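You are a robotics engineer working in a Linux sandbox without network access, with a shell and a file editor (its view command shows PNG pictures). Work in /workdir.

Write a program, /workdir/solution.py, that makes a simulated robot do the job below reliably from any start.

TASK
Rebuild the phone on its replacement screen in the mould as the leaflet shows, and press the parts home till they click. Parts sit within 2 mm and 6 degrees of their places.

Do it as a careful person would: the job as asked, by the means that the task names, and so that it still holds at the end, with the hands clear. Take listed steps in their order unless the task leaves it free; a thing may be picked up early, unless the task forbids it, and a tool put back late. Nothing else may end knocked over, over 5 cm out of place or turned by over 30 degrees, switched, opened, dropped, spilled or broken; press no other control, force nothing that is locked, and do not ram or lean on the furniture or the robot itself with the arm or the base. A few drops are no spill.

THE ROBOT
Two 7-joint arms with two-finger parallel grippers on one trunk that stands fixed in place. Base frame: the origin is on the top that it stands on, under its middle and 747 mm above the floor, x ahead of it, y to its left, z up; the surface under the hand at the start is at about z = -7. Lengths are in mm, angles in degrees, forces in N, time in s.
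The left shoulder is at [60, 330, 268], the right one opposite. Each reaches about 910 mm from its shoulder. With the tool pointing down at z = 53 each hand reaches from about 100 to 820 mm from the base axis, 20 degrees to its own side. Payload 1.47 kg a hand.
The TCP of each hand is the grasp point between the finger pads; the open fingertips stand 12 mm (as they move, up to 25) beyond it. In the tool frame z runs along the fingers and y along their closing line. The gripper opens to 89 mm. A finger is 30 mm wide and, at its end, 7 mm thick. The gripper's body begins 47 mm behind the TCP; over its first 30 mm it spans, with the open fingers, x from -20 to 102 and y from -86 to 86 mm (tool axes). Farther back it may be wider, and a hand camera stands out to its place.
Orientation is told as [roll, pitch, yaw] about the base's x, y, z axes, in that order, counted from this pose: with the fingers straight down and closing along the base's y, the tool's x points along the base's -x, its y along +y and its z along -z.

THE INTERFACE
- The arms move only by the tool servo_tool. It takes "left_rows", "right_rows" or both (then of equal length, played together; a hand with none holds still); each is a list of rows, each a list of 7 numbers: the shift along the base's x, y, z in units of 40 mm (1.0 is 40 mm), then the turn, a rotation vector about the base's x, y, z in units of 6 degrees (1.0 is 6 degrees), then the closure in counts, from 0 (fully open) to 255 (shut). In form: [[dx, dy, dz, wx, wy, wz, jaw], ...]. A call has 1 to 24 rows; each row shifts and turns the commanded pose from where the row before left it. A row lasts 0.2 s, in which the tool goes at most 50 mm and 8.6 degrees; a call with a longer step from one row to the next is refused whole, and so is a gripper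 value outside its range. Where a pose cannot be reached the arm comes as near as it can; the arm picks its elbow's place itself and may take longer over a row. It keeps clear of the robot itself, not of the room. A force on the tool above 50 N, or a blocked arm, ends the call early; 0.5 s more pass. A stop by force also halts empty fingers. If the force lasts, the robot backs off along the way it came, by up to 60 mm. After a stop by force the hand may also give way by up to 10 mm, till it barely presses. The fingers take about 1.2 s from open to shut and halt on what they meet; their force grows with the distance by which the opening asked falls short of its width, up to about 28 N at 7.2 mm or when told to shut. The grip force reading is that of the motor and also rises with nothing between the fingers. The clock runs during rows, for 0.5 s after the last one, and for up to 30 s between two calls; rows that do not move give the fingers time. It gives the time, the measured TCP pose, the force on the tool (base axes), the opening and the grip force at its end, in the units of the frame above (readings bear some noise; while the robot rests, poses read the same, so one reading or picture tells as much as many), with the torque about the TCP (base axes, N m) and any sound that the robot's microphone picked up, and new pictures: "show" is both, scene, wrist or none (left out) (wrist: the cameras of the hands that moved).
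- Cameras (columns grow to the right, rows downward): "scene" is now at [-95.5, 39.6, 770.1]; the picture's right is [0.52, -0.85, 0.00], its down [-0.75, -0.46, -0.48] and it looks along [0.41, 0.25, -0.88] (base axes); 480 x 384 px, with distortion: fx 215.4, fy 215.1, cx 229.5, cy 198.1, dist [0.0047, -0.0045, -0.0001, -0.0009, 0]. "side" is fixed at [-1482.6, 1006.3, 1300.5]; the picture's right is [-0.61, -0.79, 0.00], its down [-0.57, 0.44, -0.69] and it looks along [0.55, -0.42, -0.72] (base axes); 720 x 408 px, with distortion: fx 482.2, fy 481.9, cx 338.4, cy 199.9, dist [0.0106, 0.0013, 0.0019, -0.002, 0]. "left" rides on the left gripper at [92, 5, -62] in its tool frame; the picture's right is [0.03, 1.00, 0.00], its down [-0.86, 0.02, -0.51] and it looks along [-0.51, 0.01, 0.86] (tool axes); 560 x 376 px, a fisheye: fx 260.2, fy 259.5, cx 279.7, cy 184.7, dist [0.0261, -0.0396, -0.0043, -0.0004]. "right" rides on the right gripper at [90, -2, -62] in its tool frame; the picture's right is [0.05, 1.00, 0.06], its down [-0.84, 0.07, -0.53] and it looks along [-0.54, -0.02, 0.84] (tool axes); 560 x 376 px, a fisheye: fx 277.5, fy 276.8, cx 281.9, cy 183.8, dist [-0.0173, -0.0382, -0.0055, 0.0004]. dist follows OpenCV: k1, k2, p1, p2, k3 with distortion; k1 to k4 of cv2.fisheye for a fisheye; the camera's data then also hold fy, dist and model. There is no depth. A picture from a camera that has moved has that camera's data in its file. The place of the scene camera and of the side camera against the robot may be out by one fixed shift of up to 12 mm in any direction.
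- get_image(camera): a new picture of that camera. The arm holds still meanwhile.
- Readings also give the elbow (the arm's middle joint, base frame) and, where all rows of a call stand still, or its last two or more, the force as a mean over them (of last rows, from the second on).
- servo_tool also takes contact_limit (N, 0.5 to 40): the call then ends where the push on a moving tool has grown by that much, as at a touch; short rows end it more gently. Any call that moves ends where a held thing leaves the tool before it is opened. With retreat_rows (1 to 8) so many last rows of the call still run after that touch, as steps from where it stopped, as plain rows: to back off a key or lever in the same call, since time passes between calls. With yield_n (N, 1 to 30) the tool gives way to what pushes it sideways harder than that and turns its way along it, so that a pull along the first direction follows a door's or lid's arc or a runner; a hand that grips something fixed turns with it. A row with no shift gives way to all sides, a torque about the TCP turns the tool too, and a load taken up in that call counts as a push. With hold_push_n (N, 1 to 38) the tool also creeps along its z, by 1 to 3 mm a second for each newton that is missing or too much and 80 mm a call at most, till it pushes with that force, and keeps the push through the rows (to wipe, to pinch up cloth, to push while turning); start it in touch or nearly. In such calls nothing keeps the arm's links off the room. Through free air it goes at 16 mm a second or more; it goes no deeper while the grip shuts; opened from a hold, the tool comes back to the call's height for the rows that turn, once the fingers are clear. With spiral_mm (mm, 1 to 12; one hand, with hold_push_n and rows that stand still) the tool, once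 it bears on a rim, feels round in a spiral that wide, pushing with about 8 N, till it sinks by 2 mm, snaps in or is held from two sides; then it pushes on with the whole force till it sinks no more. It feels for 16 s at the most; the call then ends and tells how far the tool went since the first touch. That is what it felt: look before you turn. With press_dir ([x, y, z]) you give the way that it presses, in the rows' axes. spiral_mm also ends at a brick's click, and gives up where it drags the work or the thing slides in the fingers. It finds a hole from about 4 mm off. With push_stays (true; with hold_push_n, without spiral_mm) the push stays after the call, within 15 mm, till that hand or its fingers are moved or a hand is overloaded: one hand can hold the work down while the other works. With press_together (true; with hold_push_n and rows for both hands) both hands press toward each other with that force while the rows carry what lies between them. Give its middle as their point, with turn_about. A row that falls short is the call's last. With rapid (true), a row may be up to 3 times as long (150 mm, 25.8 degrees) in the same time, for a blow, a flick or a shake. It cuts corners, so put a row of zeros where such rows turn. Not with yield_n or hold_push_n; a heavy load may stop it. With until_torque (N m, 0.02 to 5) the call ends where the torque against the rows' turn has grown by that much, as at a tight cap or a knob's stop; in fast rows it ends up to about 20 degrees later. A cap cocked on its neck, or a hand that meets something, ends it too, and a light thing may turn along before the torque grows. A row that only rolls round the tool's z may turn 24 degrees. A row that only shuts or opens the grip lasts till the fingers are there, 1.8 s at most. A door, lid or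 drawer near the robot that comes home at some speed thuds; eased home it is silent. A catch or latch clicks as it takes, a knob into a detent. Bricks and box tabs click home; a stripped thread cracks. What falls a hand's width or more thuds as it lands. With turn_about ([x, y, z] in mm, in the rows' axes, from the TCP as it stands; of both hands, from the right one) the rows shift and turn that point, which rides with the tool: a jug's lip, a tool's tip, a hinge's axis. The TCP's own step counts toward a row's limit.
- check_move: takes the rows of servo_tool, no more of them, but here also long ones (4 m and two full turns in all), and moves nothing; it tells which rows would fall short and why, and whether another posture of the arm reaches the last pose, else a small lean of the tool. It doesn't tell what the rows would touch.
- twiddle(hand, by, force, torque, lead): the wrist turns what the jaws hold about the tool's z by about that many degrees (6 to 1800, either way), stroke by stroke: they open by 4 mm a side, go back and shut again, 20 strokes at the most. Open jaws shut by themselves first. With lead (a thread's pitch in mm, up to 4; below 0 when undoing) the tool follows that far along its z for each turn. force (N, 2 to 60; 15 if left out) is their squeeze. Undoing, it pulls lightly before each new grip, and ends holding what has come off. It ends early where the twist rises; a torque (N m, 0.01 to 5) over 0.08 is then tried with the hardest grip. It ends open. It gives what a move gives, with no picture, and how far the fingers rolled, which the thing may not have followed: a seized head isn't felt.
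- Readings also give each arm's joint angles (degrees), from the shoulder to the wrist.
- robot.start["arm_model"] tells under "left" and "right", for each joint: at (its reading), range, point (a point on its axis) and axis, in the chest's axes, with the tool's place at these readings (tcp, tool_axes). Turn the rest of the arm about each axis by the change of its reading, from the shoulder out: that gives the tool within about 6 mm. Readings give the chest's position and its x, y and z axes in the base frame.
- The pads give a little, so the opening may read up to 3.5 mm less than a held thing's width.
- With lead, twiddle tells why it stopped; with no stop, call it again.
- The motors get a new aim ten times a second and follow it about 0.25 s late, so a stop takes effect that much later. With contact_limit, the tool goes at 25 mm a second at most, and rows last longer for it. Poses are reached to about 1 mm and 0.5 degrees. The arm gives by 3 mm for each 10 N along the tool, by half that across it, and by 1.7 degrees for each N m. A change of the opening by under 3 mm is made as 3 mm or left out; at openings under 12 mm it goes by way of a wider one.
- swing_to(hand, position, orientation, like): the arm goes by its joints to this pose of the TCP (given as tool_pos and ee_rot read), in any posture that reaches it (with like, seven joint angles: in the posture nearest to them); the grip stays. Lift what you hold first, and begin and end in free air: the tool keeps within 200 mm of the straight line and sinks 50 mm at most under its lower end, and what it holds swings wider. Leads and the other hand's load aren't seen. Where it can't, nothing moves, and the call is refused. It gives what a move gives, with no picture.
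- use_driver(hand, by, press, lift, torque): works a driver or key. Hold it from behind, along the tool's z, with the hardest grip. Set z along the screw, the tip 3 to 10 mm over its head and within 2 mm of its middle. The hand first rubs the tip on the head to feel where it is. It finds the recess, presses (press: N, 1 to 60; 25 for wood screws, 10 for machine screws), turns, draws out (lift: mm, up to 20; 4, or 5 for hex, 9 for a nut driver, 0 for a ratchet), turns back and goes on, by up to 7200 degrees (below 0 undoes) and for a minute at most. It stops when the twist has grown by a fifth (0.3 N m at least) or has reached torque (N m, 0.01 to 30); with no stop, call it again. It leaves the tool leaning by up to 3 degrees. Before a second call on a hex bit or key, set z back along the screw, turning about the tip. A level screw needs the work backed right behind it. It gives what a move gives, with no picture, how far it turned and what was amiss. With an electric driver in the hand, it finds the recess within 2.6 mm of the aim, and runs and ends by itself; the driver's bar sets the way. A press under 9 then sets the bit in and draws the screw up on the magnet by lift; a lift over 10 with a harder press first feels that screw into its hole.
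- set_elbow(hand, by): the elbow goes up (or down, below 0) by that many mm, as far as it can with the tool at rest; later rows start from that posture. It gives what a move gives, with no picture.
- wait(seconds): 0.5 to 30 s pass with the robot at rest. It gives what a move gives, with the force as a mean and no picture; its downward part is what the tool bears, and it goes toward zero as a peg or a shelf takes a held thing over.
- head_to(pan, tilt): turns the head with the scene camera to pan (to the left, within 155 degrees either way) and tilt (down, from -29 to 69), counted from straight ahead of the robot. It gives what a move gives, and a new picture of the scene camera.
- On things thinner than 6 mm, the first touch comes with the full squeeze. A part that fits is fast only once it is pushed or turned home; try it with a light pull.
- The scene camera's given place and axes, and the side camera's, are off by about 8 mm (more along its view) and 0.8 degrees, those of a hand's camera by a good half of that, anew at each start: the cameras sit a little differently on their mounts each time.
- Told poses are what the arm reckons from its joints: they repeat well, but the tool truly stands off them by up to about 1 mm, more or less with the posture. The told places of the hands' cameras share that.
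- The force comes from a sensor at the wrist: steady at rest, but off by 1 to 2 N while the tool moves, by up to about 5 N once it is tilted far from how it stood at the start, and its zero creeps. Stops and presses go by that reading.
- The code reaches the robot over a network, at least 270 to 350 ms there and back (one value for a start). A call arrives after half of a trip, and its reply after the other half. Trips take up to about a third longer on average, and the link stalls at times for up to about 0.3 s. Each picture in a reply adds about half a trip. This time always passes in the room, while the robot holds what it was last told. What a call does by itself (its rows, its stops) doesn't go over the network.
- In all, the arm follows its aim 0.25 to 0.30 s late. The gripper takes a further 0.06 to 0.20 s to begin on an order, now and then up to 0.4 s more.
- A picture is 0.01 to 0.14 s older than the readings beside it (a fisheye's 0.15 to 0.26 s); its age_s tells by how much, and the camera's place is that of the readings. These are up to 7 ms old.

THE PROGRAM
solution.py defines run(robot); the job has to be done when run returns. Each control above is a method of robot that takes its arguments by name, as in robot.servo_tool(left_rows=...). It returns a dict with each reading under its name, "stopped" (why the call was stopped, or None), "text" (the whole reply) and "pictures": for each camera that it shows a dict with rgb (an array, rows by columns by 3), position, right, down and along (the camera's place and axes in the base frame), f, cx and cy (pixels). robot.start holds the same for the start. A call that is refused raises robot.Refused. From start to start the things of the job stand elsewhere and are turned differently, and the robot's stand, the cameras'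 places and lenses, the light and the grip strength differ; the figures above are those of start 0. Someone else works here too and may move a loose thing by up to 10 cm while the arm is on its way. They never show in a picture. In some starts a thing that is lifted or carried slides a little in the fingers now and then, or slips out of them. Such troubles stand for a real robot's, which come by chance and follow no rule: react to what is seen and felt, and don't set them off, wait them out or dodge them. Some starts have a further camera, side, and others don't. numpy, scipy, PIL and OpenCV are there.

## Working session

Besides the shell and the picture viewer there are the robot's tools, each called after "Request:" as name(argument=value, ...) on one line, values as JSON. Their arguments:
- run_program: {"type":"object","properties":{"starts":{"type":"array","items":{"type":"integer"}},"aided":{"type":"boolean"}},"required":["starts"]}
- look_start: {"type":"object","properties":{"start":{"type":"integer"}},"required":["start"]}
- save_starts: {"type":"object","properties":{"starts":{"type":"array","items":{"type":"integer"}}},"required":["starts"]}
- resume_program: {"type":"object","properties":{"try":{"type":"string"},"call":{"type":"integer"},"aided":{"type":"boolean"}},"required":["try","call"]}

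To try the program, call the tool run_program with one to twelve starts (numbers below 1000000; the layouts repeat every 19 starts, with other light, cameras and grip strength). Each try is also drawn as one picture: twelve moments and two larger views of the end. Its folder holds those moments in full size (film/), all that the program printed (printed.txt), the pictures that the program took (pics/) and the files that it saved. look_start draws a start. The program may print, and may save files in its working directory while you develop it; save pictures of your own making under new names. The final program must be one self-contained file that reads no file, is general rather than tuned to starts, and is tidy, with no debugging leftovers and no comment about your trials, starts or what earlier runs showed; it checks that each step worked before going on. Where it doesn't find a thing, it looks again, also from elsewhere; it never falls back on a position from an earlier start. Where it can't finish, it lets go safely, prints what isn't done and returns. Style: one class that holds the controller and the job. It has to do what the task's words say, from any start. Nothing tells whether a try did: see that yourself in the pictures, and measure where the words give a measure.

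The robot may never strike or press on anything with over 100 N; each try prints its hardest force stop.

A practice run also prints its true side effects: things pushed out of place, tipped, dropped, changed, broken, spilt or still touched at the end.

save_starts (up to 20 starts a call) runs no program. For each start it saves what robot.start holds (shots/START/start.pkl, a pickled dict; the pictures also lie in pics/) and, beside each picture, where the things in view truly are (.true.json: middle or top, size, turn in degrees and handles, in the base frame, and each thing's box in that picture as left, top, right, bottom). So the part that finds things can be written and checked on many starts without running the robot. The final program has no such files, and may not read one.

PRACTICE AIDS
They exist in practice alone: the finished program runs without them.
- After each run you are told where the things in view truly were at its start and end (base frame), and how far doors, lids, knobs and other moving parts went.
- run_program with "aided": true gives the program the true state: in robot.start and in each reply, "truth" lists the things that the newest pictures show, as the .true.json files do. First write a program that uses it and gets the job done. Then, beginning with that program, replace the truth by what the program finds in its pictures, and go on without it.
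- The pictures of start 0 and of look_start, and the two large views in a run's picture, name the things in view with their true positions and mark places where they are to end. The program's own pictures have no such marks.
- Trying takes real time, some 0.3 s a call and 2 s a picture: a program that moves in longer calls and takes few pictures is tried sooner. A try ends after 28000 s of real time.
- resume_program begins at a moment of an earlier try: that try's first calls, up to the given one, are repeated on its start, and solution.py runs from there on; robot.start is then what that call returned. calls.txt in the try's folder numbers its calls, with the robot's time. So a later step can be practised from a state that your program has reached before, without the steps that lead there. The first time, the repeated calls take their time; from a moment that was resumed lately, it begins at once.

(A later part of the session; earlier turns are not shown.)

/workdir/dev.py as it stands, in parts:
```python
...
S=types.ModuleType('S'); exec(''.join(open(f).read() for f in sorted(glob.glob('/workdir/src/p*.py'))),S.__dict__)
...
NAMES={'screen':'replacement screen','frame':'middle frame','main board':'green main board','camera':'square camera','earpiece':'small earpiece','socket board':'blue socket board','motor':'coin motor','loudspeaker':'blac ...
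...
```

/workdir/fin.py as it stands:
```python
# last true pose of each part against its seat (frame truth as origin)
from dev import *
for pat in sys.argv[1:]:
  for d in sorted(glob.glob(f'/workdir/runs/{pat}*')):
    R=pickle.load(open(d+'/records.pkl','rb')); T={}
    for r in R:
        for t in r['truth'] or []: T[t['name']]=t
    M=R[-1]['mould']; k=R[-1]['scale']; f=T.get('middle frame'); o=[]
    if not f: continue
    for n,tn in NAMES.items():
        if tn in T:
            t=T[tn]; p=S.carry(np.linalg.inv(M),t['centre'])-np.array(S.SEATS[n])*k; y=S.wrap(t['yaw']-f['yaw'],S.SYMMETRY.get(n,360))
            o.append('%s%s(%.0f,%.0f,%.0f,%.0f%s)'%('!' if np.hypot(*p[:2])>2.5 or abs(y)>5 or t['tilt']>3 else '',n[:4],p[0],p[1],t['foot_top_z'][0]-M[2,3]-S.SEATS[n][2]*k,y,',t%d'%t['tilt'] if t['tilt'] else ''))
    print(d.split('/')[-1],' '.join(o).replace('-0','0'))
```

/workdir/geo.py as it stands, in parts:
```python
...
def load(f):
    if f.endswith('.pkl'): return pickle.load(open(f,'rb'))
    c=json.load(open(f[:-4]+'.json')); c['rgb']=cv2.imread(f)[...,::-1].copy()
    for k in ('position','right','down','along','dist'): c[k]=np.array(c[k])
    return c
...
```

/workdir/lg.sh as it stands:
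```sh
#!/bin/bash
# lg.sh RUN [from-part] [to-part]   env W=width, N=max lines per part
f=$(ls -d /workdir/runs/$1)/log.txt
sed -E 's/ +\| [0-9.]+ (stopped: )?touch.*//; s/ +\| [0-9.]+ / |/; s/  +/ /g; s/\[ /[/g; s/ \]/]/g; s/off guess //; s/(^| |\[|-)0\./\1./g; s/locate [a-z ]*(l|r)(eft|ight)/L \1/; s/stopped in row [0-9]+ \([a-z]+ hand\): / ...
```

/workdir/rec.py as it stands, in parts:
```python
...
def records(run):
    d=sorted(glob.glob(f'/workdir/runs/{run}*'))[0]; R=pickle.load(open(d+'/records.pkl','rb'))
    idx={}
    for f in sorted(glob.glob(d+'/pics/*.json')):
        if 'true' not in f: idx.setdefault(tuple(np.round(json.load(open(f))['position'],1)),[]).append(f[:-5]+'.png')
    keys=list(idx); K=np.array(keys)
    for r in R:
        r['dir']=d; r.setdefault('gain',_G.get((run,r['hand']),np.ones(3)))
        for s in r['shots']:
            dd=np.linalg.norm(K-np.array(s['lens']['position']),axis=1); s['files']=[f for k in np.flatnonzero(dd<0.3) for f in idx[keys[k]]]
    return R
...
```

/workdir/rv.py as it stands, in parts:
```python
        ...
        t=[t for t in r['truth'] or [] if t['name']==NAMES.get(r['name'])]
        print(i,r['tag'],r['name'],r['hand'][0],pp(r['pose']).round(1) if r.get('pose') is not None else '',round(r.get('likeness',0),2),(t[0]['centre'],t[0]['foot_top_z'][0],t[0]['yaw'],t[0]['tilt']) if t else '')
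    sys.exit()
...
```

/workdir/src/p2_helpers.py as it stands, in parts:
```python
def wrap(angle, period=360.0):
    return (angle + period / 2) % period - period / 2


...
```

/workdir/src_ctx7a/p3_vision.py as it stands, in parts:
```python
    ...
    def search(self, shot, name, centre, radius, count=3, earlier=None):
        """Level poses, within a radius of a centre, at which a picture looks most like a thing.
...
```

```bash
cd /workdir && cp -r src src_ctx8a && W=170 ./lg.sh 042_start62 earpiece "socket"; echo ------; W=170 ./lg.sh 042_start67 motor loud
```

```text
== earpiece 662.7
 L r [.94,.28] [-.2 -1.2 -.8 . -. -7.6] z -7.73
 way right (0,0,0,0,0,0,4.2,0) 2.1 risk .0 r 304 603
 ll .89 1.0 [-.04 .66 .03] grip False [.3 -.1 .85] 7.0 6.6 [.8 -.1 -.3] lifted 6.6 [-.5 .2 -.6]
 held .73 .55 [.03 1.33 .04 . . .] put 0 False [.01 .05 .32] fall 3.4
 L r [.14u,-.02u,.89,.15] [.2 -1.5 -.9 -7.9 -1.2 -.7] z 3.74
 offset [.09 -2.04 .45 -7.9 -1.15 -.87]
 touch ('right',0) 0 .0 2.07 slid [.2 3.5 .9] [-.8 3. -.9 .8] [-1.4 .2 4.3]
 L r [.13u,-.19u,.89,-.04] [-.1 -2.1 -.6 -8. -2.8 -.6] z 3.78
 offset [.18 -2.08 .5 -8.02 -2.76 -.62]
 touch ('right',0) 0 .0 2.09 slid [-. 4.3 .6] [-1.2 3. -.9 .5] [-1.2 .1 3.4]
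 L r [.13u,-.09u,.87,.18] [.1 -1.5 -.5 -. -. -.4] z 3.84
 offset [.03 -1.72 .56 -.01 -. -.4]
 touch ('right',0) 0 .0 2.07 slid [.3 3.2 .4] [-1.9 2.4 -.9 -.] [-1.3 .6 4.3]
 L r [.13u,-.18u,.87,-.01] [-.1 -1.8 -.4 -. -. -1.] z 3.88
 offset [.01 -1.64 .6 -.01 -. -.95]
 touch ('right',0) 0 .0 1.79 slid [.4 3.7 .9] [-1.1 1.8 -.7 .7] [-1.8 -.7 5.4]
 L r [.13u,-.1u,.87,.07] [-.1 -1.4 .2 -. -. -.4] z 4.28
 offset [-.06 -1.56 1.01 -.01 -.01 -.38]
 touch ('right',0) 0 .0 1.33 slid [.6 5.2 .4] [-1.7 4.1 -1. .6] [-.8 .5 3.9]
 L r [.12u,-.15u,.89,.08] [-.1 -2.1 -.5 -9.5 1.2 -1.] z 3.82
 offset [-.02 -1.87 .54 -9.5 1.21 -.99]
 touch ('right',0) 0 .0 1.9 slid [.4 5.4 1.] [-1.5 4.3 -1.2 1.2] [-1.6 . 4.5]
 L r [.06u,-.17u,.88,.03] [-.2 -1.5 -.2 -9.1 1.4 -.9] z 4.0
 offset [-.03 -1.69 .72 -9.14 1.38 -.9]
 touch ('right',0) 0 .0 1.45 slid [.4 5.3 .9] [-.7 4.1 -.9 1.2] [-1.3 .2 3.9]
 L r [.11u,-.15u,.87,.02] [-. -1.5 -.1 -. -. -.7] z 4.15
 offset [-.01 -1.29 .88 -.01 -.01 -.69]
 way right (0,0,0,0,3,0,3.5,3) 7.1 risk 4.4 r 602 603
 ll .85 1.0 [-.33 .14 -.01] |the held thing left the tool
grip True [-.66 -.28 3.43] 7.0 .0 [.1 .6 -.2] lifted .0 [-.1 .1 .1]
TA: the fingers missed the earpiece.
 L r [.03u,-.11u,.9,.08] [1. 1.1 -1.3 -. . -.9] z 2.94
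 offset [.47 .17 -.33 -.01 -.01 -1.38]
 way right (0,180,0,0,-3,0,3.5,3) 15.9 risk 11.7 r 602 602
 touch ('right',0) 0 .0 .99 slid [25.3 2. .] [22.5 1.4 -.1 .1] [.6 3.3 5.1]
 L r [.4u,-.01u,-.22,-.33,.21u,.31u,.04u,.36u,.88,.13,.88,.29] [-24.9 -1.8 . -. -. -179.1] z 3.13
 offset [.58 .12 -.14 -.01 -.01 -.5]
 touch ('right',0) 0 .0 1.0 pressed [. 1. 8.] [-.08 -.12 .8] False
 L r [.08u,-.1u,.89,.04] [-.1 . .2 . -. .5] z 3.21
 offset [.58 .02 -.06 -.01 -.01 -.04]
------
== motor 1015.6
 L r [.93,.93] [.9 -1.2 1. . -. .8] z -6.12
 way right (0,180,0,210,0,0,4.1,0) 2.1 risk .0 r 230 386
 ll .88 1.0 [-.02 -.06 .] grip False [.07 .07 -1.16] 9.6 11.5 [-2.6 .4 .7] lifted 11.5 [-.4 .4 -3.]
TA: the fingers missed the motor.
 L r UP [.3u,.31u,-.18,-.18,.66u,.3u,.3u,.66u,.04,.04] [-7.2 -14.6 -9.6 -. -. -.2] z -15.72
 way right (0,180,0,330,0,0,.0,0) .0 risk .0 r 225 330
 ll .83 1.0 [-.01 -.17 .] grip True [-.08 -1.1 1.63] 9.6 9.6 [-2.5 1.2 1.8] lifted 9.6 [.1 .6 -4.5]
TA: the fingers missed the motor.
 L r UP [.91u,.91u,.0,.0] [-1.4 .5 -.2 . -. 2.5] z -15.87
 way right (0,180,0,180,0,0,.0,0) .2 risk .2 r 228 330
 touch ('right',0) 17 2.1 1.02 slid [8.8 5.2 .] [9.7 5.3 -1.2 .1] [-4. 4. 10.5]
 L r UP [-.13u,-.13u,-.41,-.41,.83u,.47u,.3u,.83u,.05,-.0] [4.9 -9.1 -.2 . -. -3.3] z -16.1
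 way right (0,180,0,330,0,0,.0,0) .9 risk .9 r 224 330
 ll .87 1.0 [-.14 -.41 -.] grip True [.06 -.63 1.82] 9.6 9.6 [-2.6 .8 .6] lifted 9.6 [-.2 .8 -4.7]
TA: the fingers missed the motor.
 L r UP [.9u,.9u,-.02,-.02,.31u,.9u,.9u,.45u,-.02,-.02] [-.6 .2 . . -. .8] z -16.07
 way right (0,180,0,180,0,0,.0,0) .8 risk .8 r 227 330
 ll .89 1.0 [-.16 -.59 -.] grip True [-.32 -.01 2.09] 9.6 9.6 [-.6 .2 .4] lifted 9.6 [. .3 .2]
 held .76 .85 [-.1 -1.94 .04 . -. .02] put 0 True [-.6 -.05 2.63] fall 3.4
 L r [-.27u,-.27u,-.55,-.55,.38u,.25u,.25u,.26u,.95,.95] [10.2 -4.4 -20.3 . -. 88.4] z -21.44
 way right (0,180,-13,90,0,0,4.1,0) 3.0 risk .0 r 309 389
 ll .92 1.0 [-.22 -.01 .] grip True [.41 -.22 1.19] 9.6 9.6 [-.7 . .7] lifted 9.6 [. . -.1]
 held .75 .8 [.02 -.59 -.01 . . .01] put 3 False [-.04 -.07 -.75] fall 2.9
 L r [.03u,.03u,.85,.85] [.8 -.4 -.9 -. . -7.4] z 3.31
 offset [.68 .07 .05 -.02 -.02 .43]
 touch ('right',2) 0 .0 .69 pressed [-1. -2. 8.] [.2 .26 .49] False
 L r [.01u,.01u,.87,.87] [. -. -.1 -. . -.4] z 3.27
 offset [.74 .1 .01 -.02 -.02 .05]
```

```bash
cd /workdir && W=170 ./lg.sh 042_start74 camera "socket"; grep -n -i "force" runs/042_start62/log.txt | cut -c1-250 | head
```

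```text
== camera 526.4
 L l [-.0,.0] [.1 1. -1.8 . -. 51.3] z -8.89
 sighting 5 .88 [260. 207. 3.] 
 L l [.02,.17,.11,.02,-.17] [.1 -.1 -2.9 . -. 40.2] z -16.86
 sighting 13 .72 [212. 434. 2.] 
 L l [.36,.54,.39,.39] [1. -3.1 -1.7 2.1 -2.1 50.5] z -17.48
 sighting 14 .7 [258. -139. 2.] 
 L r [.38,.19,.78,.91] [-. 8.9 9. -. . -13.9] z -6.79
 way right (0,0,0,180,0,0,4.4,0) 2.2 risk .0 r 278 591
 ll .67 1.0 [-.04 .08 .] grip False [-.18 -.21 .83] 10.7 10.9 [.1 -1.5 2.8] lifted 10.9 [. -.2 -.2]
 held .74 .75 [.64 .01 -. -. . -.01] put 4 False [-.08 -.09 .01] fall 3.6
 L r [.29u,.19u,.62,.71,.22u,.15u,.33u,.3u,.56,.49,.4] [-.5 -.2 .8 -. -. 40.] z 5.15
 way right (0,0,0,0,0,0,4.4,0) 2.2 risk .0 r 590 590
 ll .39 1.0 [-.07 .1 -.01] grip True [-.55 .08 5.13] 10.7 .0 [.7 .5 2.3] |the held thing left the tool
lifted .0 [-.1 . .2]
TA: the fingers missed the camera.
 L r [.15u,.2u,.54,.74,.23u,.15u,.32u,.31u,.66,.49,.67,.09] [-.1 -.2 1.2 -. . 46.2] z 6.31
 offset [-.11 -.38 2.94 -.01 . -3.81]
 touch ('right',0) 0 .0 1.88 |heard: snap
pressed [-. -1. 7.] [.4 .28 .48] True
 L r [.21u,.15u,.48,.44,.21u,.15u,.31u,.22u,.52,.53,.87,.14] [.5 -.2 -1.9 -. -. -.] z 4.29
 offset [-.02 .18 .93 -.01 . -3.86]
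== earpiece 979.6
 L r [.94,.14] [.9 -.1 .7 -. -. .5] z -6.78
 way right (0,0,0,0,0,0,4.3,0) 2.1 risk .0 r 329 581
 ll .79 1.0 [.14 .29 .01] grip False [-.62 -.63 .48] 7.1 6.7 [.3 -1.8 4.4] lifted 6.7 [-.1 .2 -.2]
 held .75 .47 [-.07 1.32 .05 . -. .01] put 4 False [.07 .38 -.44] fall 3.8
 L r [-.07u,-.26u,.9,-.08] [.1 -1.1 -.3 -8.3 -.2 1.5] z 4.44
 offset [.05 -1.71 1.08 -8.27 -.2 1.42]
 touch ('right',0) 0 .0 .94 slid [.4 3.6 -1.4] [-.6 2.7 -.6 -1.4] [-.7 . 3.4]
 L r [-.11u,-.22u,.9,-.01] [.4 -1.6 .4 -8.6 -5.8 .6] z 4.75
 offset [.37 -1.66 1.38 -8.63 -5.79 .57]
 touch ('right',0) 0 .0 .77 slid [-.4 4.1 -.6] [-1.2 3.4 -1.1 -.9] [-1. -1. 4.8]
 L r [-.11u,-.23u,.91,-.01] [-. -1.7 .4 -9.1 -3.3 .2] z 4.65
 offset [.24 -1.72 1.29 -9.11 -3.26 .17]
 touch ('right',0) 0 .0 .97 slid [-.3 4.8 -.2] [-2. 3.3 -.9 .1] [-1.2 -.4 3.5]
 L r [-.11u,-.21u,.91,-.02] [.1 -1.7 .1 -9.6 1. -.6] z 4.44
 offset [.03 -1.63 1.07 -9.62 1.01 -.67]
 touch ('right',0) 0 .0 1.09 slid [.2 5.3 .7] [-.7 3.4 -1. 1.1] [-1.4 -.3 3.7]
 L r [-.07u,-.16u,.9,-.03] [-.1 -1.6 .2 -9. -1.9 .1] z 4.57
 offset [.11 -1.58 1.21 -8.99 -1.9 .15]
 touch ('right',0) 0 .0 1.09 slid [.1 5.3 -.2] [-.8 4.2 -1. -.] [-1.2 .4 3.8]
 L r [-.06u,-.22u,.89,-.04] [-.1 -1.3 .4 -7.8 1.4 .2] z 4.64
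 offset [-.02 -1.41 1.28 -7.79 1.42 .25]
 touch ('right',0) 0 .0 .91 slid [.5 5.2 -.2] [.2 3.6 -1.2 -.3] [-1. -1.6 4.9]
 L r [-.1u,-.22u,.91,-.04] [. -1.4 .1 -8.8 3.6 .2] z 4.42
 offset [-.06 -1.37 1.06 -8.77 3.57 .15]
 touch ('right',0) 0 .0 .81 slid [.7 5.1 -.2] [-.3 3.7 -1.3 -.4] [-.5 -1.2 4.6]
 L r [.05u,-.2u,.9,.2] [.3 .5 -1.2 -. . -.1] z 3.31
 offset [.35 .53 -.05 -.01 . -.12]
 way right (0,0,0,0,3,0,3.6,3) 9.9 risk 7.2 r 581 581
 ll .9 1.0 [-.21 .15 -.01] grip True [-.33 .05 4.44] 7.1 .0 [.8 . -.3] lifted .0 [. . .4]
TA: the fingers missed the earpiece.
 L r [.07u,-.23u,.9,.09] [-. .1 . -. . -.] z 3.34
 offset [.38 .55 -.02 -.01 . -.12]
 way right (0,180,0,0,-3,0,3.6,3) 11.3 risk 7.1 r 581 581
 ll .78 1.0 [-.27 -.32 .01] grip True [.03 .19 4.42] 7.1 .0 [.8 . -.3] lifted .0 [-.1 .4 .1]
TA: the fingers missed the earpiece.
 L r [.05u,-.24u,.9,.02] [-. -.3 .3 -. . .1] z 3.55
 offset [.35 .42 .19 -.01 . -.]
 way right (0,0,9,0,3,0,3.6,3) 12.8 risk 6.4 r 581 581
 touch ('right',0) 0 .0 .59 slid [5.4 -8.8 -.] [4. -6.6 -.4 -.2] [3.8 1.7 5.]
 L r [.28u,-.05u,.02,.29,.39u,.08u,.83u,.4u,.9,.04,.9,-.07] [-4.8 7.8 -.1 -. . 179.8] z 3.59
 offset [.48 -.26 .23 -.01 . -.12]
 touch ('right',0) 0 .0 .58 pressed [-. -. 9.] [-.06 .42 .28] False
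 L r [.01u,-.27u,.9,.01] [.1 -.2 . . -. .4] z 3.57
 offset [.35 -.12 .21 -.01 .01 .3]
124:     | 1328.4 stopped in row 2 (left hand): the force on the tool passed its limit at 58 N (the readings are from after the stop); the commanded pose is now the measured one
```

```bash
cd /workdir && cat > u36.py <<'EOF'
import glob,re,sys,numpy as np
num=lambda s:[float(x) for x in s.split()]
for name in sys.argv[1:]:
  print('==',name)
  for f in sorted(glob.glob('runs/0[34]*/log.txt')):
    s=open(f).read()
    i=s.find('== '+name)
    if i<0: continue
    j=s.find('\n== ',i+5); s=s[i:j if j>0 else None]
    m=re.search(r'z (\S+)\n.*?last look \S+ \S+ \[(.*?)\].*?grip (\w+) \[(.*?)\].*?held (\S+) \S+ \[(.*?)\].*?put \d (\w+) \[(.*?)\].*?offset \[(.*?)\]',s,re.S)
    if m: print(f[5:-8].replace('_start','s'),'z',m[1],'ll',num(m[2])[:2],'slip',num(m[4]),'held',m[5],num(m[6])[:3],m[7][0],'off',np.round(num(m[9]),1)[[0,1,2,5]], 'nudges',s.count('slid ['))
EOF
python3 u36.py earpiece motor camera | sed 's/, /,/g;s/  */ /g;s/\b0\././g'; python3 fin.py 042_start74 042_start62
```

```text
== earpiece
036s0 z -5.98 ll [-.01,-.06] slip [.04,-.89,.58] held .56 [-.2,-.35,.02] F off [ .3 .2 -.1 2.5] nudges 0
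036s13 z -4.73 ll [-.21,-.44] slip [-.75,.84,-.59] held .72 [.03,-1.07,-.03] T off [-.4 1.4 2. -1.5] nudges 0
036s18 z -6.2 ll [.22,.19] slip [-.21,-.02,-.17] held .61 [.12,.25,.02] F off [ .1 .1 -. -.9] nudges 0
036s2 z -5.66 ll [.3,.03] slip [.36,.49,-.53] held .53 [.07,.89,-.1] F off [ .1 -2.2 1.5 .6] nudges 0
036s3 z -8.01 ll [-.19,-.38] slip [.54,-.7,-.13] held .58 [.12,-.1,.01] F off [ . . -.2 1.4] nudges 0
036s9 z -7.04 ll [.06,-.22] slip [-.36,.63,-.65] held .59 [.02,-.24,-.01] F off [ .6 -.1 -.4 -.1] nudges 0
038s32 z -6.12 ll [.01,-.17] slip [.22,-.2,.24] held .51 [.17,-.36,-.08] F off [ .3 .6 .4 -.2] nudges 0
038s37 z -6.63 ll [-.18,.1] slip [-.73,-.02,.8] held .63 [-.14,-.91,-.01] F off [ .4 .1 -.5 -1.6] nudges 0
042s58 z -6.8 ll [-.02,-.4] slip [.58,-.17,.79] held .6 [.01,-.94,.02] F off [-.2 -.3 -.2 -.8] nudges 0
042s61 z -8.35 ll [.12,-.18] slip [-.47,.25,-.14] held .55 [.14,-.84,-.12] T off [-.2 .7 8. 1. ] nudges 6
042s62 z -7.73 ll [-.04,.66] slip [.3,-.1,.85] held .73 [.03,1.33,.04] F off [ .1 -2. .4 -.9] nudges 8
042s64 z -6.42 ll [-.04,.45] slip [-.45,-.3,.72] held .72 [-.01,.9,.04] F off [ .1 -1.8 .6 .3] nudges 6
042s67 z -7.2 ll [-.17,-.91] slip [-.18,.25,-.02] held .68 [-.02,-.95,.47] F off [ .2 1.8 .6 -5.4] nudges 5
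042s69 z -6.39 ll [.51,.18] slip [.31,-.22,.3] held .64 [.1,-.35,-.17] F off [.3 .4 .2 .8] nudges 0
042s71 z -6.52 ll [-.1,.23] slip [-.31,-.24,.9] held .59 [.07,-.89,.04] F off [-.1 . .6 1.7] nudges 0
042s74 z -6.78 ll [.14,.29] slip [-.62,-.63,.48] held .75 [-.07,1.32,.05] F off [ . -1.7 1.1 1.4] nudges 8
== motor
036s0 z -6.69 ll [.03,-.15] slip [-.31,-.1,.72] held .53 [.01,-.1,-.01] F off [ .1 -.2 -.1 .4] nudges 0
036s13 z -6.74 ll [.05,.09] slip [.08,-.37,.86] held .64 [-.01,-.39,.0] F off [ 1. 1.8 1. -.4] nudges 0
036s18 z -6.9 ll [.06,-.75] slip [.56,-.62,-.02] held .7 [-.04,-1.55,.02] F off [1.8 .1 .1 .3] nudges 0
036s2 z -7.41 ll [-.1,-.05] slip [.04,.3,1.04] held .69 [.03,-2.14,.04] F off [ .2 2.4 .2 -. ] nudges 0
036s3 z -8.06 ll [-.18,-.18] slip [-.16,.36,1.2] held .63 [.02,-1.08,.01] F off [ .2 .2 -. -.5] nudges 0
036s9 z -7.21 ll [-.34,.17] slip [-.74,-.02,.13] held .58 [-.02,1.81,.32] T off [ .6 .1 -.2 .2] nudges 0
038s21 z -6.8 ll [.15,-.03] slip [-.11,.39,1.37] held .65 [.07,-.28,-.01] F off [-.1 .2 -.1 -.3] nudges 0
038s32 z -6.49 ll [-.08,.1] slip [-.13,-.22,.36] held .72 [.22,.04,-.01] F off [.6 1.9 1.6 . ] nudges 1
038s37 z -6.62 ll [.04,-.01] slip [-.55,.14,.48] held .77 [.03,-.94,.01] F off [ .1 .4 .2 -.4] nudges 0
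042s58 z -6.98 ll [.1,-.29] slip [.46,-.33,-.44] held .59 [.03,-.54,.02] F off [ .5 -.3 -.4 .2] nudges 0
042s61 z -8.82 ll [.06,-.14] slip [.26,.08,-.35] held .58 [.09,-1.31,.03] F off [-.6 .1 -3.2 .4] nudges 7
042s62 z -8.22 ll [-.09,-.27] slip [-.3,-.13,.94] held .79 [.04,-2.0,.05] F off [.1 2.8 1.2 .3] nudges 1
042s64 z -6.43 ll [-.1,-.06] slip [-.68,-.08,.81] held .63 [.0,-.13,-.07] F off [-.2 -1. .5 -.1] nudges 0
042s67 z -6.12 ll [-.02,-.06] slip [.07,.07,-1.16] held .76 [-.1,-1.94,.04] T off [.7 .1 . .4] nudges 1
042s69 z -6.68 ll [.09,-.1] slip [-.25,.04,.47] held .73 [.02,.46,-.02] F off [ .6 .2 -. -. ] nudges 0
042s71 z -7.23 ll [-.05,.12] slip [-.91,.12,.29] held .69 [.12,-.85,.01] F off [. .2 .3 .1] nudges 0
042s74 z -6.96 ll [.21,-.01] slip [.28,1.14,1.0] held .39 [-.02,1.18,.02] F off [.3 .3 .2 . ] nudges 0
== camera
036s0 z -5.94 ll [.14,-.03] slip [.76,.16,.81] held .06 [-.42,-.04,-.0] F off [-.3 .7 1.8 -.6] nudges 0
036s13 z -4.51 ll [-.07,.13] slip [-.35,.28,.26] held -.24 [-1.67,.0,-.04] T off [-.3 -.1 3. -6.5] nudges 0
036s2 z -5.56 ll [-.07,.05] slip [.18,.13,.41] held .41 [.62,-.01,.01] F off [-.5 .4 2.2 3.1] nudges 0
036s3 z -7.56 ll [-.22,-.05] slip [-.53,-.44,.5] held .01 [.75,.01,.02] F off [-.3 . 1.2 -.1] nudges 0
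036s9 z -7.07 ll [.01,.02] slip [-.11,.14,-.12] held .11 [-.94,.01,-.04] F off [ .1 .2 1.3 -7.5] nudges 0
038s21 z -6.12 ll [-.31,-.11] slip [.11,-.02,.71] held .57 [.81,.07,-.01] F off [-.3 .1 2. -.8] nudges 0
038s37 z -7.05 ll [.07,.05] slip [-.13,.45,-.11] held .82 [-.0,.16,.05] F off [ .1 .1 1.3 -2. ] nudges 0
042s58 z -6.86 ll [.18,-.03] slip [.54,-.26,.85] held .76 [1.28,.02,.03] F off [.2 .1 .4 1.3] nudges 0
042s61 z -7.89 ll [.01,.19] slip [-.34,-.52,.87] held .39 [.53,.16,.01] T off [-.6 -2.4 7.7 9.6] nudges 4
042s62 z -7.74 ll [.34,-.02] slip [-.14,-.24,-.22] held .59 [.75,.04,-.01] F off [ .1 . 1.5 -6. ] nudges 1
042s64 z -6.02 ll [.23,.19] slip [.0,-.06,.26] held .8 [-.25,-.0,-.02] F off [-.1 -. 1.3 -2.3] nudges 0
042s67 z -6.42 ll [.42,.33] slip [.37,-.23,.14] held .63 [.7,.03,.36] F off [ .3 .2 1.5 -3.5] nudges 0
042s69 z -6.55 ll [.07,.02] slip [.06,.2,-.14] held .8 [-.58,.04,-.62] F off [-.5 .5 1.4 2.7] nudges 0
042s71 z -6.47 ll [-.02,.06] slip [-.37,-.1,.06] held .75 [.32,.17,.02] F off [-. -.1 2.5 -2.8] nudges 0
042s74 z -8.89 ll [-.04,.08] slip [-.18,-.21,.83] held .74 [.64,.01,-.0] F off [-.1 -.4 2.9 -3.8] nudges 0
042_start74 scre(0,1,0,0) fram(0,1,1,0) main(0,1,0,0) came(0,1,0,1) earp(0,1,0,0) sock(1,1,0,0) moto(1,0,0,0) loud(1,1,1,0) batt(0,1,0,0) shie(0,1,1,0) cove(0,1,1,0)
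042_start62 scre(0,0,0,0) fram(0,0,0,0) main(0,1,1,0) came(0,1,1,4) earp(1,1,1,0) sock(1,1,1,-2) moto(1,0,1,0) loud(1,1,1,0) batt(0,1,1,0) shie(1,1,0,0) cove(0,0,1,0)
```

```bash
cd /workdir && cat > u37.py <<'EOF'
from dev import *
for name in sys.argv[1:]:
  print('==',name); A=[]
  for d in sorted(glob.glob('runs/03[68]*')+glob.glob('runs/04[2-9]*')+glob.glob('runs/0[5-9]*')):
    if not os.path.exists(d+'/records.pkl'): continue
    R=pickle.load(open(d+'/records.pkl','rb'))
    for i,r in enumerate(R):
      if r['tag']=='held' and r['name']==name:
        T={t['name']:t for t in r['truth'] or []}
        t=T.get(NAMES[name]); 
        p=R[i-1]; T0={t['name']:t for t in p['truth'] or []}.get(NAMES[name])
        if not t or not T0 or p['tag']!='pre': continue
        tool=r['shots'][0]['tool']; 
        mt=[v for k,v in T.items() if 'mould' in k]
        kin=np.r_[np.array(mt[0]['centre'][:2])-r['mould'][:2,3],0] if mt else np.zeros(3)
        tr=np.r_[t['centre'][:2],t['foot_top_z'][0]]-kin
        loc=lambda v:(v@tool[:3,:3])
        a=loc(tr-r['guess'][:3,3]); b=loc(r['pose'][:3,3]-r['guess'][:3,3])
        z0=T0['foot_top_z'][0]-p['guess'][2,3]
        A.append(np.r_[a[0],a[2],b[0],z0])
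        print(d[5:].replace('_start','s'),'true %.1f z %.1f  fit %.1f  z0 %.1f t%s'%(*A[-1],t['tilt']),end=' ; ')
        break
  A=np.array(A); print('\nmean',A.mean(0).round(2),'sd',A.std(0).round(2),'sd(true-fit)',(A[:,0]-A[:,2]).std().round(2))
EOF
python3 u37.py earpiece motor camera | sed 's/\b0\././g'; python3 u37.py "socket board" loudspeaker battery shield frame| grep -A0 -E "==|mean"; python3 - <<'EOF'
import pickle
R=pickle.load(open('/workdir/runs/042_start74/records.pkl','rb'))
print([r for r in R if r['tag']=='held'][4]['truth'][:3])
EOF
```

```text
== earpiece
036s0 true -.9 z 1.7  fit .3  z0 1.3 t0 ; 036s13 true -.2 z -.9  fit -1.1  z0 -.0 t0 ; 036s18 true -.2 z 1.1  fit .2  z0 .8 t0 ; 036s2 true .2 z -.0  fit -.9  z0 .2 t0 ; 036s3 true -.1 z .3  fit .1  z0 .8 t0 ; 036s9 true .4 z .2  fit .2  z0 .9 t0 ; 038s21 true .5 z .2  fit .3  z0 .5 t180 ; 038s32 true -.9 z .3  fit .4  z0 .8 t3 ; 038s37 true .2 z .8  fit .9  z0 .5 t0 ; 042s58 true .1 z 1.4  fit .9  z0 .6 t0 ; 042s61 true .7 z -.1  fit .8  z0 .6 t0 ; 042s62 true .3 z 1.1  fit 1.3  z0 1.1 t0 ; 042s64 true -.5 z 1.0  fit .9  z0 .1 t0 ; 042s67 true -.6 z 1.9  fit 1.1  z0 1.7 t0 ; 042s69 true .4 z -.6  fit .3  z0 -.2 t0 ; 042s71 true -.3 z .6  fit .9  z0 .4 t0 ; 042s74 true -.3 z 2.0  fit 1.3  z0 .1 t0 ; 
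mean [-.06  .64  .48  .59] sd [.45 .82 .65 .48] sd(true-fit) .82
== motor
036s0 true -.7 z .9  fit .1  z0 1.8 t0 ; 036s13 true -1.2 z -2.3  fit .4  z0 -.4 t21 ; 036s18 true -.4 z 1.4  fit 1.6  z0 1.4 t0 ; 036s2 true .1 z 2.3  fit 2.1  z0 .5 t0 ; 036s3 true -.5 z .8  fit 1.1  z0 .9 t1 ; 036s9 true .6 z 1.9  fit 1.8  z0 1.0 t0 ; 038s21 true -.4 z .7  fit .3  z0 -.7 t12 ; 038s32 true -1.4 z -1.2  fit -.2  z0 .4 t21 ; 038s37 true 1.0 z .9  fit .9  z0 .4 t3 ; 042s58 true -.2 z .6  fit .5  z0 .9 t0 ; 042s61 true .7 z .9  fit 1.3  z0 .9 t0 ; 042s62 true -1.3 z 1.8  fit 2.0  z0 1.1 t0 ; 042s64 true -1.1 z .2  fit -.1  z0 .2 t0 ; 042s67 true .1 z 1.2  fit 1.9  z0 1.5 t179 ; 042s69 true -.2 z -.4  fit -.5  z0 -.2 t1 ; 042s71 true .5 z .8  fit .9  z0 .5 t0 ; 042s74 true -.4 z .2  fit 1.2  z0 .3 t0 ; 
mean [-.28  .63  .9   .61] sd [.71 1.1  .81 .66] sd(true-fit) .84
== camera
036s0 true .2 z 1.1  fit -.4  z0 1.2 t0 ; 036s13 true .9 z -1.1  fit -1.7  z0 -.5 t0 ; 036s2 true -.6 z .8  fit .6  z0 -.4 t0 ; 036s3 true -.7 z 1.6  fit .8  z0 .5 t0 ; 036s9 true .3 z 1.6  fit -.9  z0 1.0 t0 ; 038s21 true -.1 z 1.0  fit .8  z0 .4 t1 ; 038s37 true -.4 z .1  fit .2  z0 .5 t0 ; 042s58 true -.1 z 1.7  fit 1.3  z0 .6 t0 ; 042s61 true -.0 z .6  fit .5  z0 .3 t0 ; 042s62 true .4 z 1.3  fit .8  z0 1.0 t0 ; 042s64 true .2 z .5  fit -.2  z0 -.3 t0 ; 042s67 true -.0 z .7  fit .8  z0 .9 t1 ; 042s69 true .8 z .3  fit -.8  z0 -.1 t0 ; 042s71 true -.0 z .3  fit .3  z0 .1 t0 ; 042s74 true -.2 z .0  fit .6  z0 .1 t0 ; 
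mean [.05 .69 .17 .34] sd [.42 .71 .79 .51] sd(true-fit) 1.14
== socket board
--
mean [-0.01 -0.23  0.17  0.3 ] sd [0.66 1.61 0.68 0.43] sd(true-fit) 0.76
== loudspeaker
--
mean [-0.69 -0.48  0.6  -0.57] sd [2.89 1.74 0.57 2.14] sd(true-fit) 2.85
== battery
--
mean [ 0.11 -0.61  0.13 -0.49] sd [0.42 1.99 0.57 2.38] sd(true-fit) 0.43
== shield
--
mean [0.31 0.35 0.6  0.48] sd [0.54 0.53 0.76 0.36] sd(true-fit) 0.65
== frame
--
mean [ 0.25 -0.24  0.19 -0.78] sd [0.62 1.68 0.39 4.41] sd(true-fit) 0.53
[{'name': 'replacement screen', 'centre': [267.0, 268.0, 19.0], 'size': [123.0, 58.0, 2.0], 'yaw': -90.0, 'tilt': 0, 'foot_top_z': [17.0, 20.0]}, {'name': 'small earpiece', 'centre': [267.0, 215.0, 32.0], 'size': [7.0, 14.0, 3.0], 'yaw': -90.0, 'tilt': 0, 'foot_top_z': [31.0, 34.0]}, {'name': 'coin motor', 'centre': [338.0, -149.0, 13.0], 'size': [10.0, 10.0, 3.0], 'yaw': -90.0, 'tilt': 0, 'foot_top_z': [11.0, 15.0]}]
```

```bash
cd /workdir && cat > u38.py <<'EOF'
# movement of waiting parts (tray shifts)
from dev import *
for pat in sys.argv[1:]:
  for d in sorted(glob.glob(f'runs/{pat}*')):
    if not os.path.exists(d+'/records.pkl'): continue
    R=pickle.load(open(d+'/records.pkl','rb')); last={}; o=[]; done=set(); cur=None
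    for r in R:
        ev=[]
        for t in r['truth'] or []:
            n={v:k for k,v in NAMES.items()}.get(t['name'],t['name'])
            if n in done: continue
            if n in last:
                dd=np.hypot(*(np.array(t['centre'])-last[n]['centre'])[:2]); dy=S.wrap(t['yaw']-last[n]['yaw'])
                if dd>2.5 or abs(dy)>1.5: ev.append((dd,dy,n))
            last[n]=t
        if ev: e=max(ev); o.append('after %s: %s %.0fmm %.0fdeg'%(cur,e[2][:6],e[0],e[1]))
        if r['tag']=='pre': done.add(r['name']); cur=r['name'][:4]
    print(d[5:],'; '.join(o)[:400])
print(sorted(last))
EOF
python3 u38.py 042 036; W=200 ./lg.sh 042_start64 screen frame | head -20
```

```text
042_start58 after None: batter 10mm 7deg; after None: batter 10mm 7deg; after None: batter 10mm 7deg; after None: batter 10mm 6deg; after scre: batter 10mm -7deg; after scre: batter 10mm 7deg; after shie: batter 10mm 6deg; after shie: batter 10mm 7deg
042_start61 after None: batter 10mm 7deg; after None: batter 10mm 7deg; after None: batter 10mm -7deg; after None: batter 10mm 7deg; after scre: batter 10mm 6deg; after scre: batter 10mm 7deg; after fram: batter 10mm 7deg; after came: batter 10mm 7deg; after came: batter 10mm 7deg; after came: batter 10mm 7deg; after came: batter 10mm 7deg; after came: batter 10mm 7deg; after came: batter 10mm 7deg; after cam
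042_start62 after None: batter 9mm 7deg; after None: batter 9mm 7deg; after None: batter 9mm 6deg; after None: batter 9mm 7deg; after scre: batter 9mm 6deg; after scre: batter 9mm 7deg; after shie: batter 9mm 6deg; after shie: batter 9mm 7deg
042_start64 after None: batter 9mm 7deg; after None: batter 9mm 7deg; after None: batter 9mm -7deg; after None: batter 9mm 7deg; after scre: batter 9mm 6deg; after scre: batter 9mm 7deg; after scre: batter 9mm 6deg; after scre: batter 9mm 7deg; after scre: batter 9mm 6deg; after scre: batter 9mm 7deg; after scre: batter 9mm 6deg; after scre: batter 9mm 7deg; after scre: batter 9mm 6deg; after scre: batter 9mm
042_start65 
042_start67 after None: batter 10mm 7deg; after None: batter 10mm 7deg; after None: batter 10mm -7deg; after None: batter 10mm 7deg; after scre: batter 10mm 6deg; after scre: batter 10mm 7deg; after sock: batter 10mm 6deg; after moto: shield 3mm -6deg; after moto: batter 10mm 6deg; after shie: batter 10mm 7deg; after shie: batter 10mm 7deg; after shie: batter 10mm 7deg
042_start68 
042_start69 after None: batter 9mm 7deg; after None: batter 9mm -7deg; after shie: batter 9mm 7deg; after shie: batter 9mm 6deg
042_start71 after None: batter 9mm 7deg; after None: batter 9mm 7deg; after None: batter 9mm 6deg; after None: batter 9mm 7deg; after scre: batter 9mm 6deg; after scre: batter 9mm 7deg; after shie: batter 9mm 6deg; after shie: batter 9mm 7deg
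042_start74 after None: batter 9mm 7deg; after None: batter 9mm 7deg; after None: batter 9mm -7deg; after None: batter 9mm 7deg; after scre: batter 9mm 7deg; after scre: batter 9mm 7deg; after main: batter 9mm 7deg; after main: batter 9mm 7deg; after main: batter 9mm 7deg; after main: batter 9mm 7deg; after main: batter 9mm 7deg; after main: batter 9mm 7deg; after main: batter 9mm 7deg; after main: batter 9mm
036_start0 after None: batter 9mm 7deg; after None: batter 9mm 7deg; after None: batter 9mm -7deg; after None: batter 9mm 7deg; after scre: batter 9mm 6deg; after shie: batter 9mm -7deg; after shie: batter 9mm 7deg
036_start13 after None: batter 10mm 7deg; after None: batter 10mm 7deg; after None: batter 10mm -7deg; after None: batter 10mm 6deg; after scre: batter 10mm -7deg; after scre: batter 10mm 6deg; after moto: batter 10mm 6deg; after shie: batter 10mm -7deg; after shie: batter 10mm 6deg; after cove: batter 10mm 6deg; after cove: batter 10mm 7deg; after cove: batter 10mm 7deg; after cove: batter 10mm 7deg; after c
036_start18 after None: batter 9mm 7deg; after None: batter 9mm 7deg; after fram: batter 9mm 6deg; after fram: batter 9mm 7deg; after fram: batter 9mm 7deg; after fram: batter 9mm 6deg; after fram: batter 9mm 6deg; after main: batter 3mm 0deg; after main: batter 9mm 6deg; after main: batter 9mm 6deg; after came: batter 9mm 6deg; after came: batter 9mm 6deg; after came: batter 9mm 6deg; after came: batter 9mm 
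036_start2 after None: batter 9mm 7deg; after None: batter 9mm 7deg; after fram: batter 9mm -7deg; after fram: batter 9mm 7deg; after main: batter 9mm 7deg; after main: batter 9mm -7deg; after came: batter 9mm 7deg; after came: batter 9mm -7deg; after came: batter 9mm 7deg; after came: batter 9mm -7deg; after came: batter 9mm 7deg; after came: batter 9mm -7deg; after came: batter 9mm 7deg; after came: batter
036_start3 after None: batter 9mm 7deg; after None: batter 9mm 7deg; after fram: batter 9mm -7deg; after fram: batter 9mm 7deg; after main: batter 9mm 6deg; after main: batter 9mm 6deg; after came: batter 9mm 6deg; after came: batter 9mm -7deg; after came: batter 9mm 6deg; after came: batter 9mm 6deg; after earp: batter 9mm 6deg; after earp: batter 9mm 6deg; after sock: batter 9mm 6deg; after sock: batter 9m
036_start9 after None: batter 9mm 7deg; after None: batter 9mm 7deg; after None: batter 9mm -7deg; after None: batter 9mm 7deg; after scre: batter 9mm 6deg; after scre: batter 9mm 7deg; after sock: batter 9mm 6deg; after shie: batter 9mm -7deg; after shie: batter 9mm 7deg
['battery', 'battery carton', 'camera', 'component rest', 'cover', 'earpiece', 'frame', 'leaflet', 'loudspeaker', 'main board', 'motor', 'screen', 'shell rest', 'shield', 'socket board']
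== screen 208.3
 L l [.87,.23] [.4 -2. 2. . -. -2.7] z -5.2
 way left (1,0,0,0,-3,0,.0,3) 2.0 risk 1.0 r 205 289
 ll .85 1.0 [.33 -.13 -.04] |the held thing left the tool
grip True [-.19 -1.86 4.87] 55.9 53.6 [-.5 -.5 -.4] lifted .0 [. . -.1]
TA: the fingers missed the screen.
 L l [.86,.2] [-.8 1.4 .1 . -. -1.4] z -5.05
 way left (0,0,0,0,-3,3,.0,4) 2.4 risk .0 r 198 296
 ll .85 1.0 [.22 .19 -.04] grip True [-.03 -.98 6.8] 55.9 54.7 [1.3 .5 2.7] lifted .0 [. -.2 -.1]
TA: the fingers missed the screen.
 L l [.83,.18] [.3 1.5 -.1 . . -.4] z -5.17
 way left (0,180,0,0,3,-3,.0,4) 3.9 risk .0 r 196 296
 ll .82 1.0 [-.23 -.08 .05] grip True [.19 1.85 6.87] 55.9 54.0 [1.1 .9 2.9] lifted .0 [.1 . .1]
TA: the fingers missed the screen.
 L l [.85,.18] [.7 1.2 .2 . -. -.6] z -4.97
 way left (1,180,0,0,0,-3,.0,3) 4.4 risk 1.0 r 201 289
 ll .81 1.0 [-.13 .12 .01] grip True [.28 1.51 6.37] 55.9 54.0 [.5 .7 3.4] lifted .0 [-.1 -.1 .]
TA: the fingers missed the screen.
 L l [.86,.17] [.2 1. .1 . -. -.8] z -4.91
 way left (2,180,0,0,0,-6,.0,6) 4.7 risk 1.0 r 189 305
```

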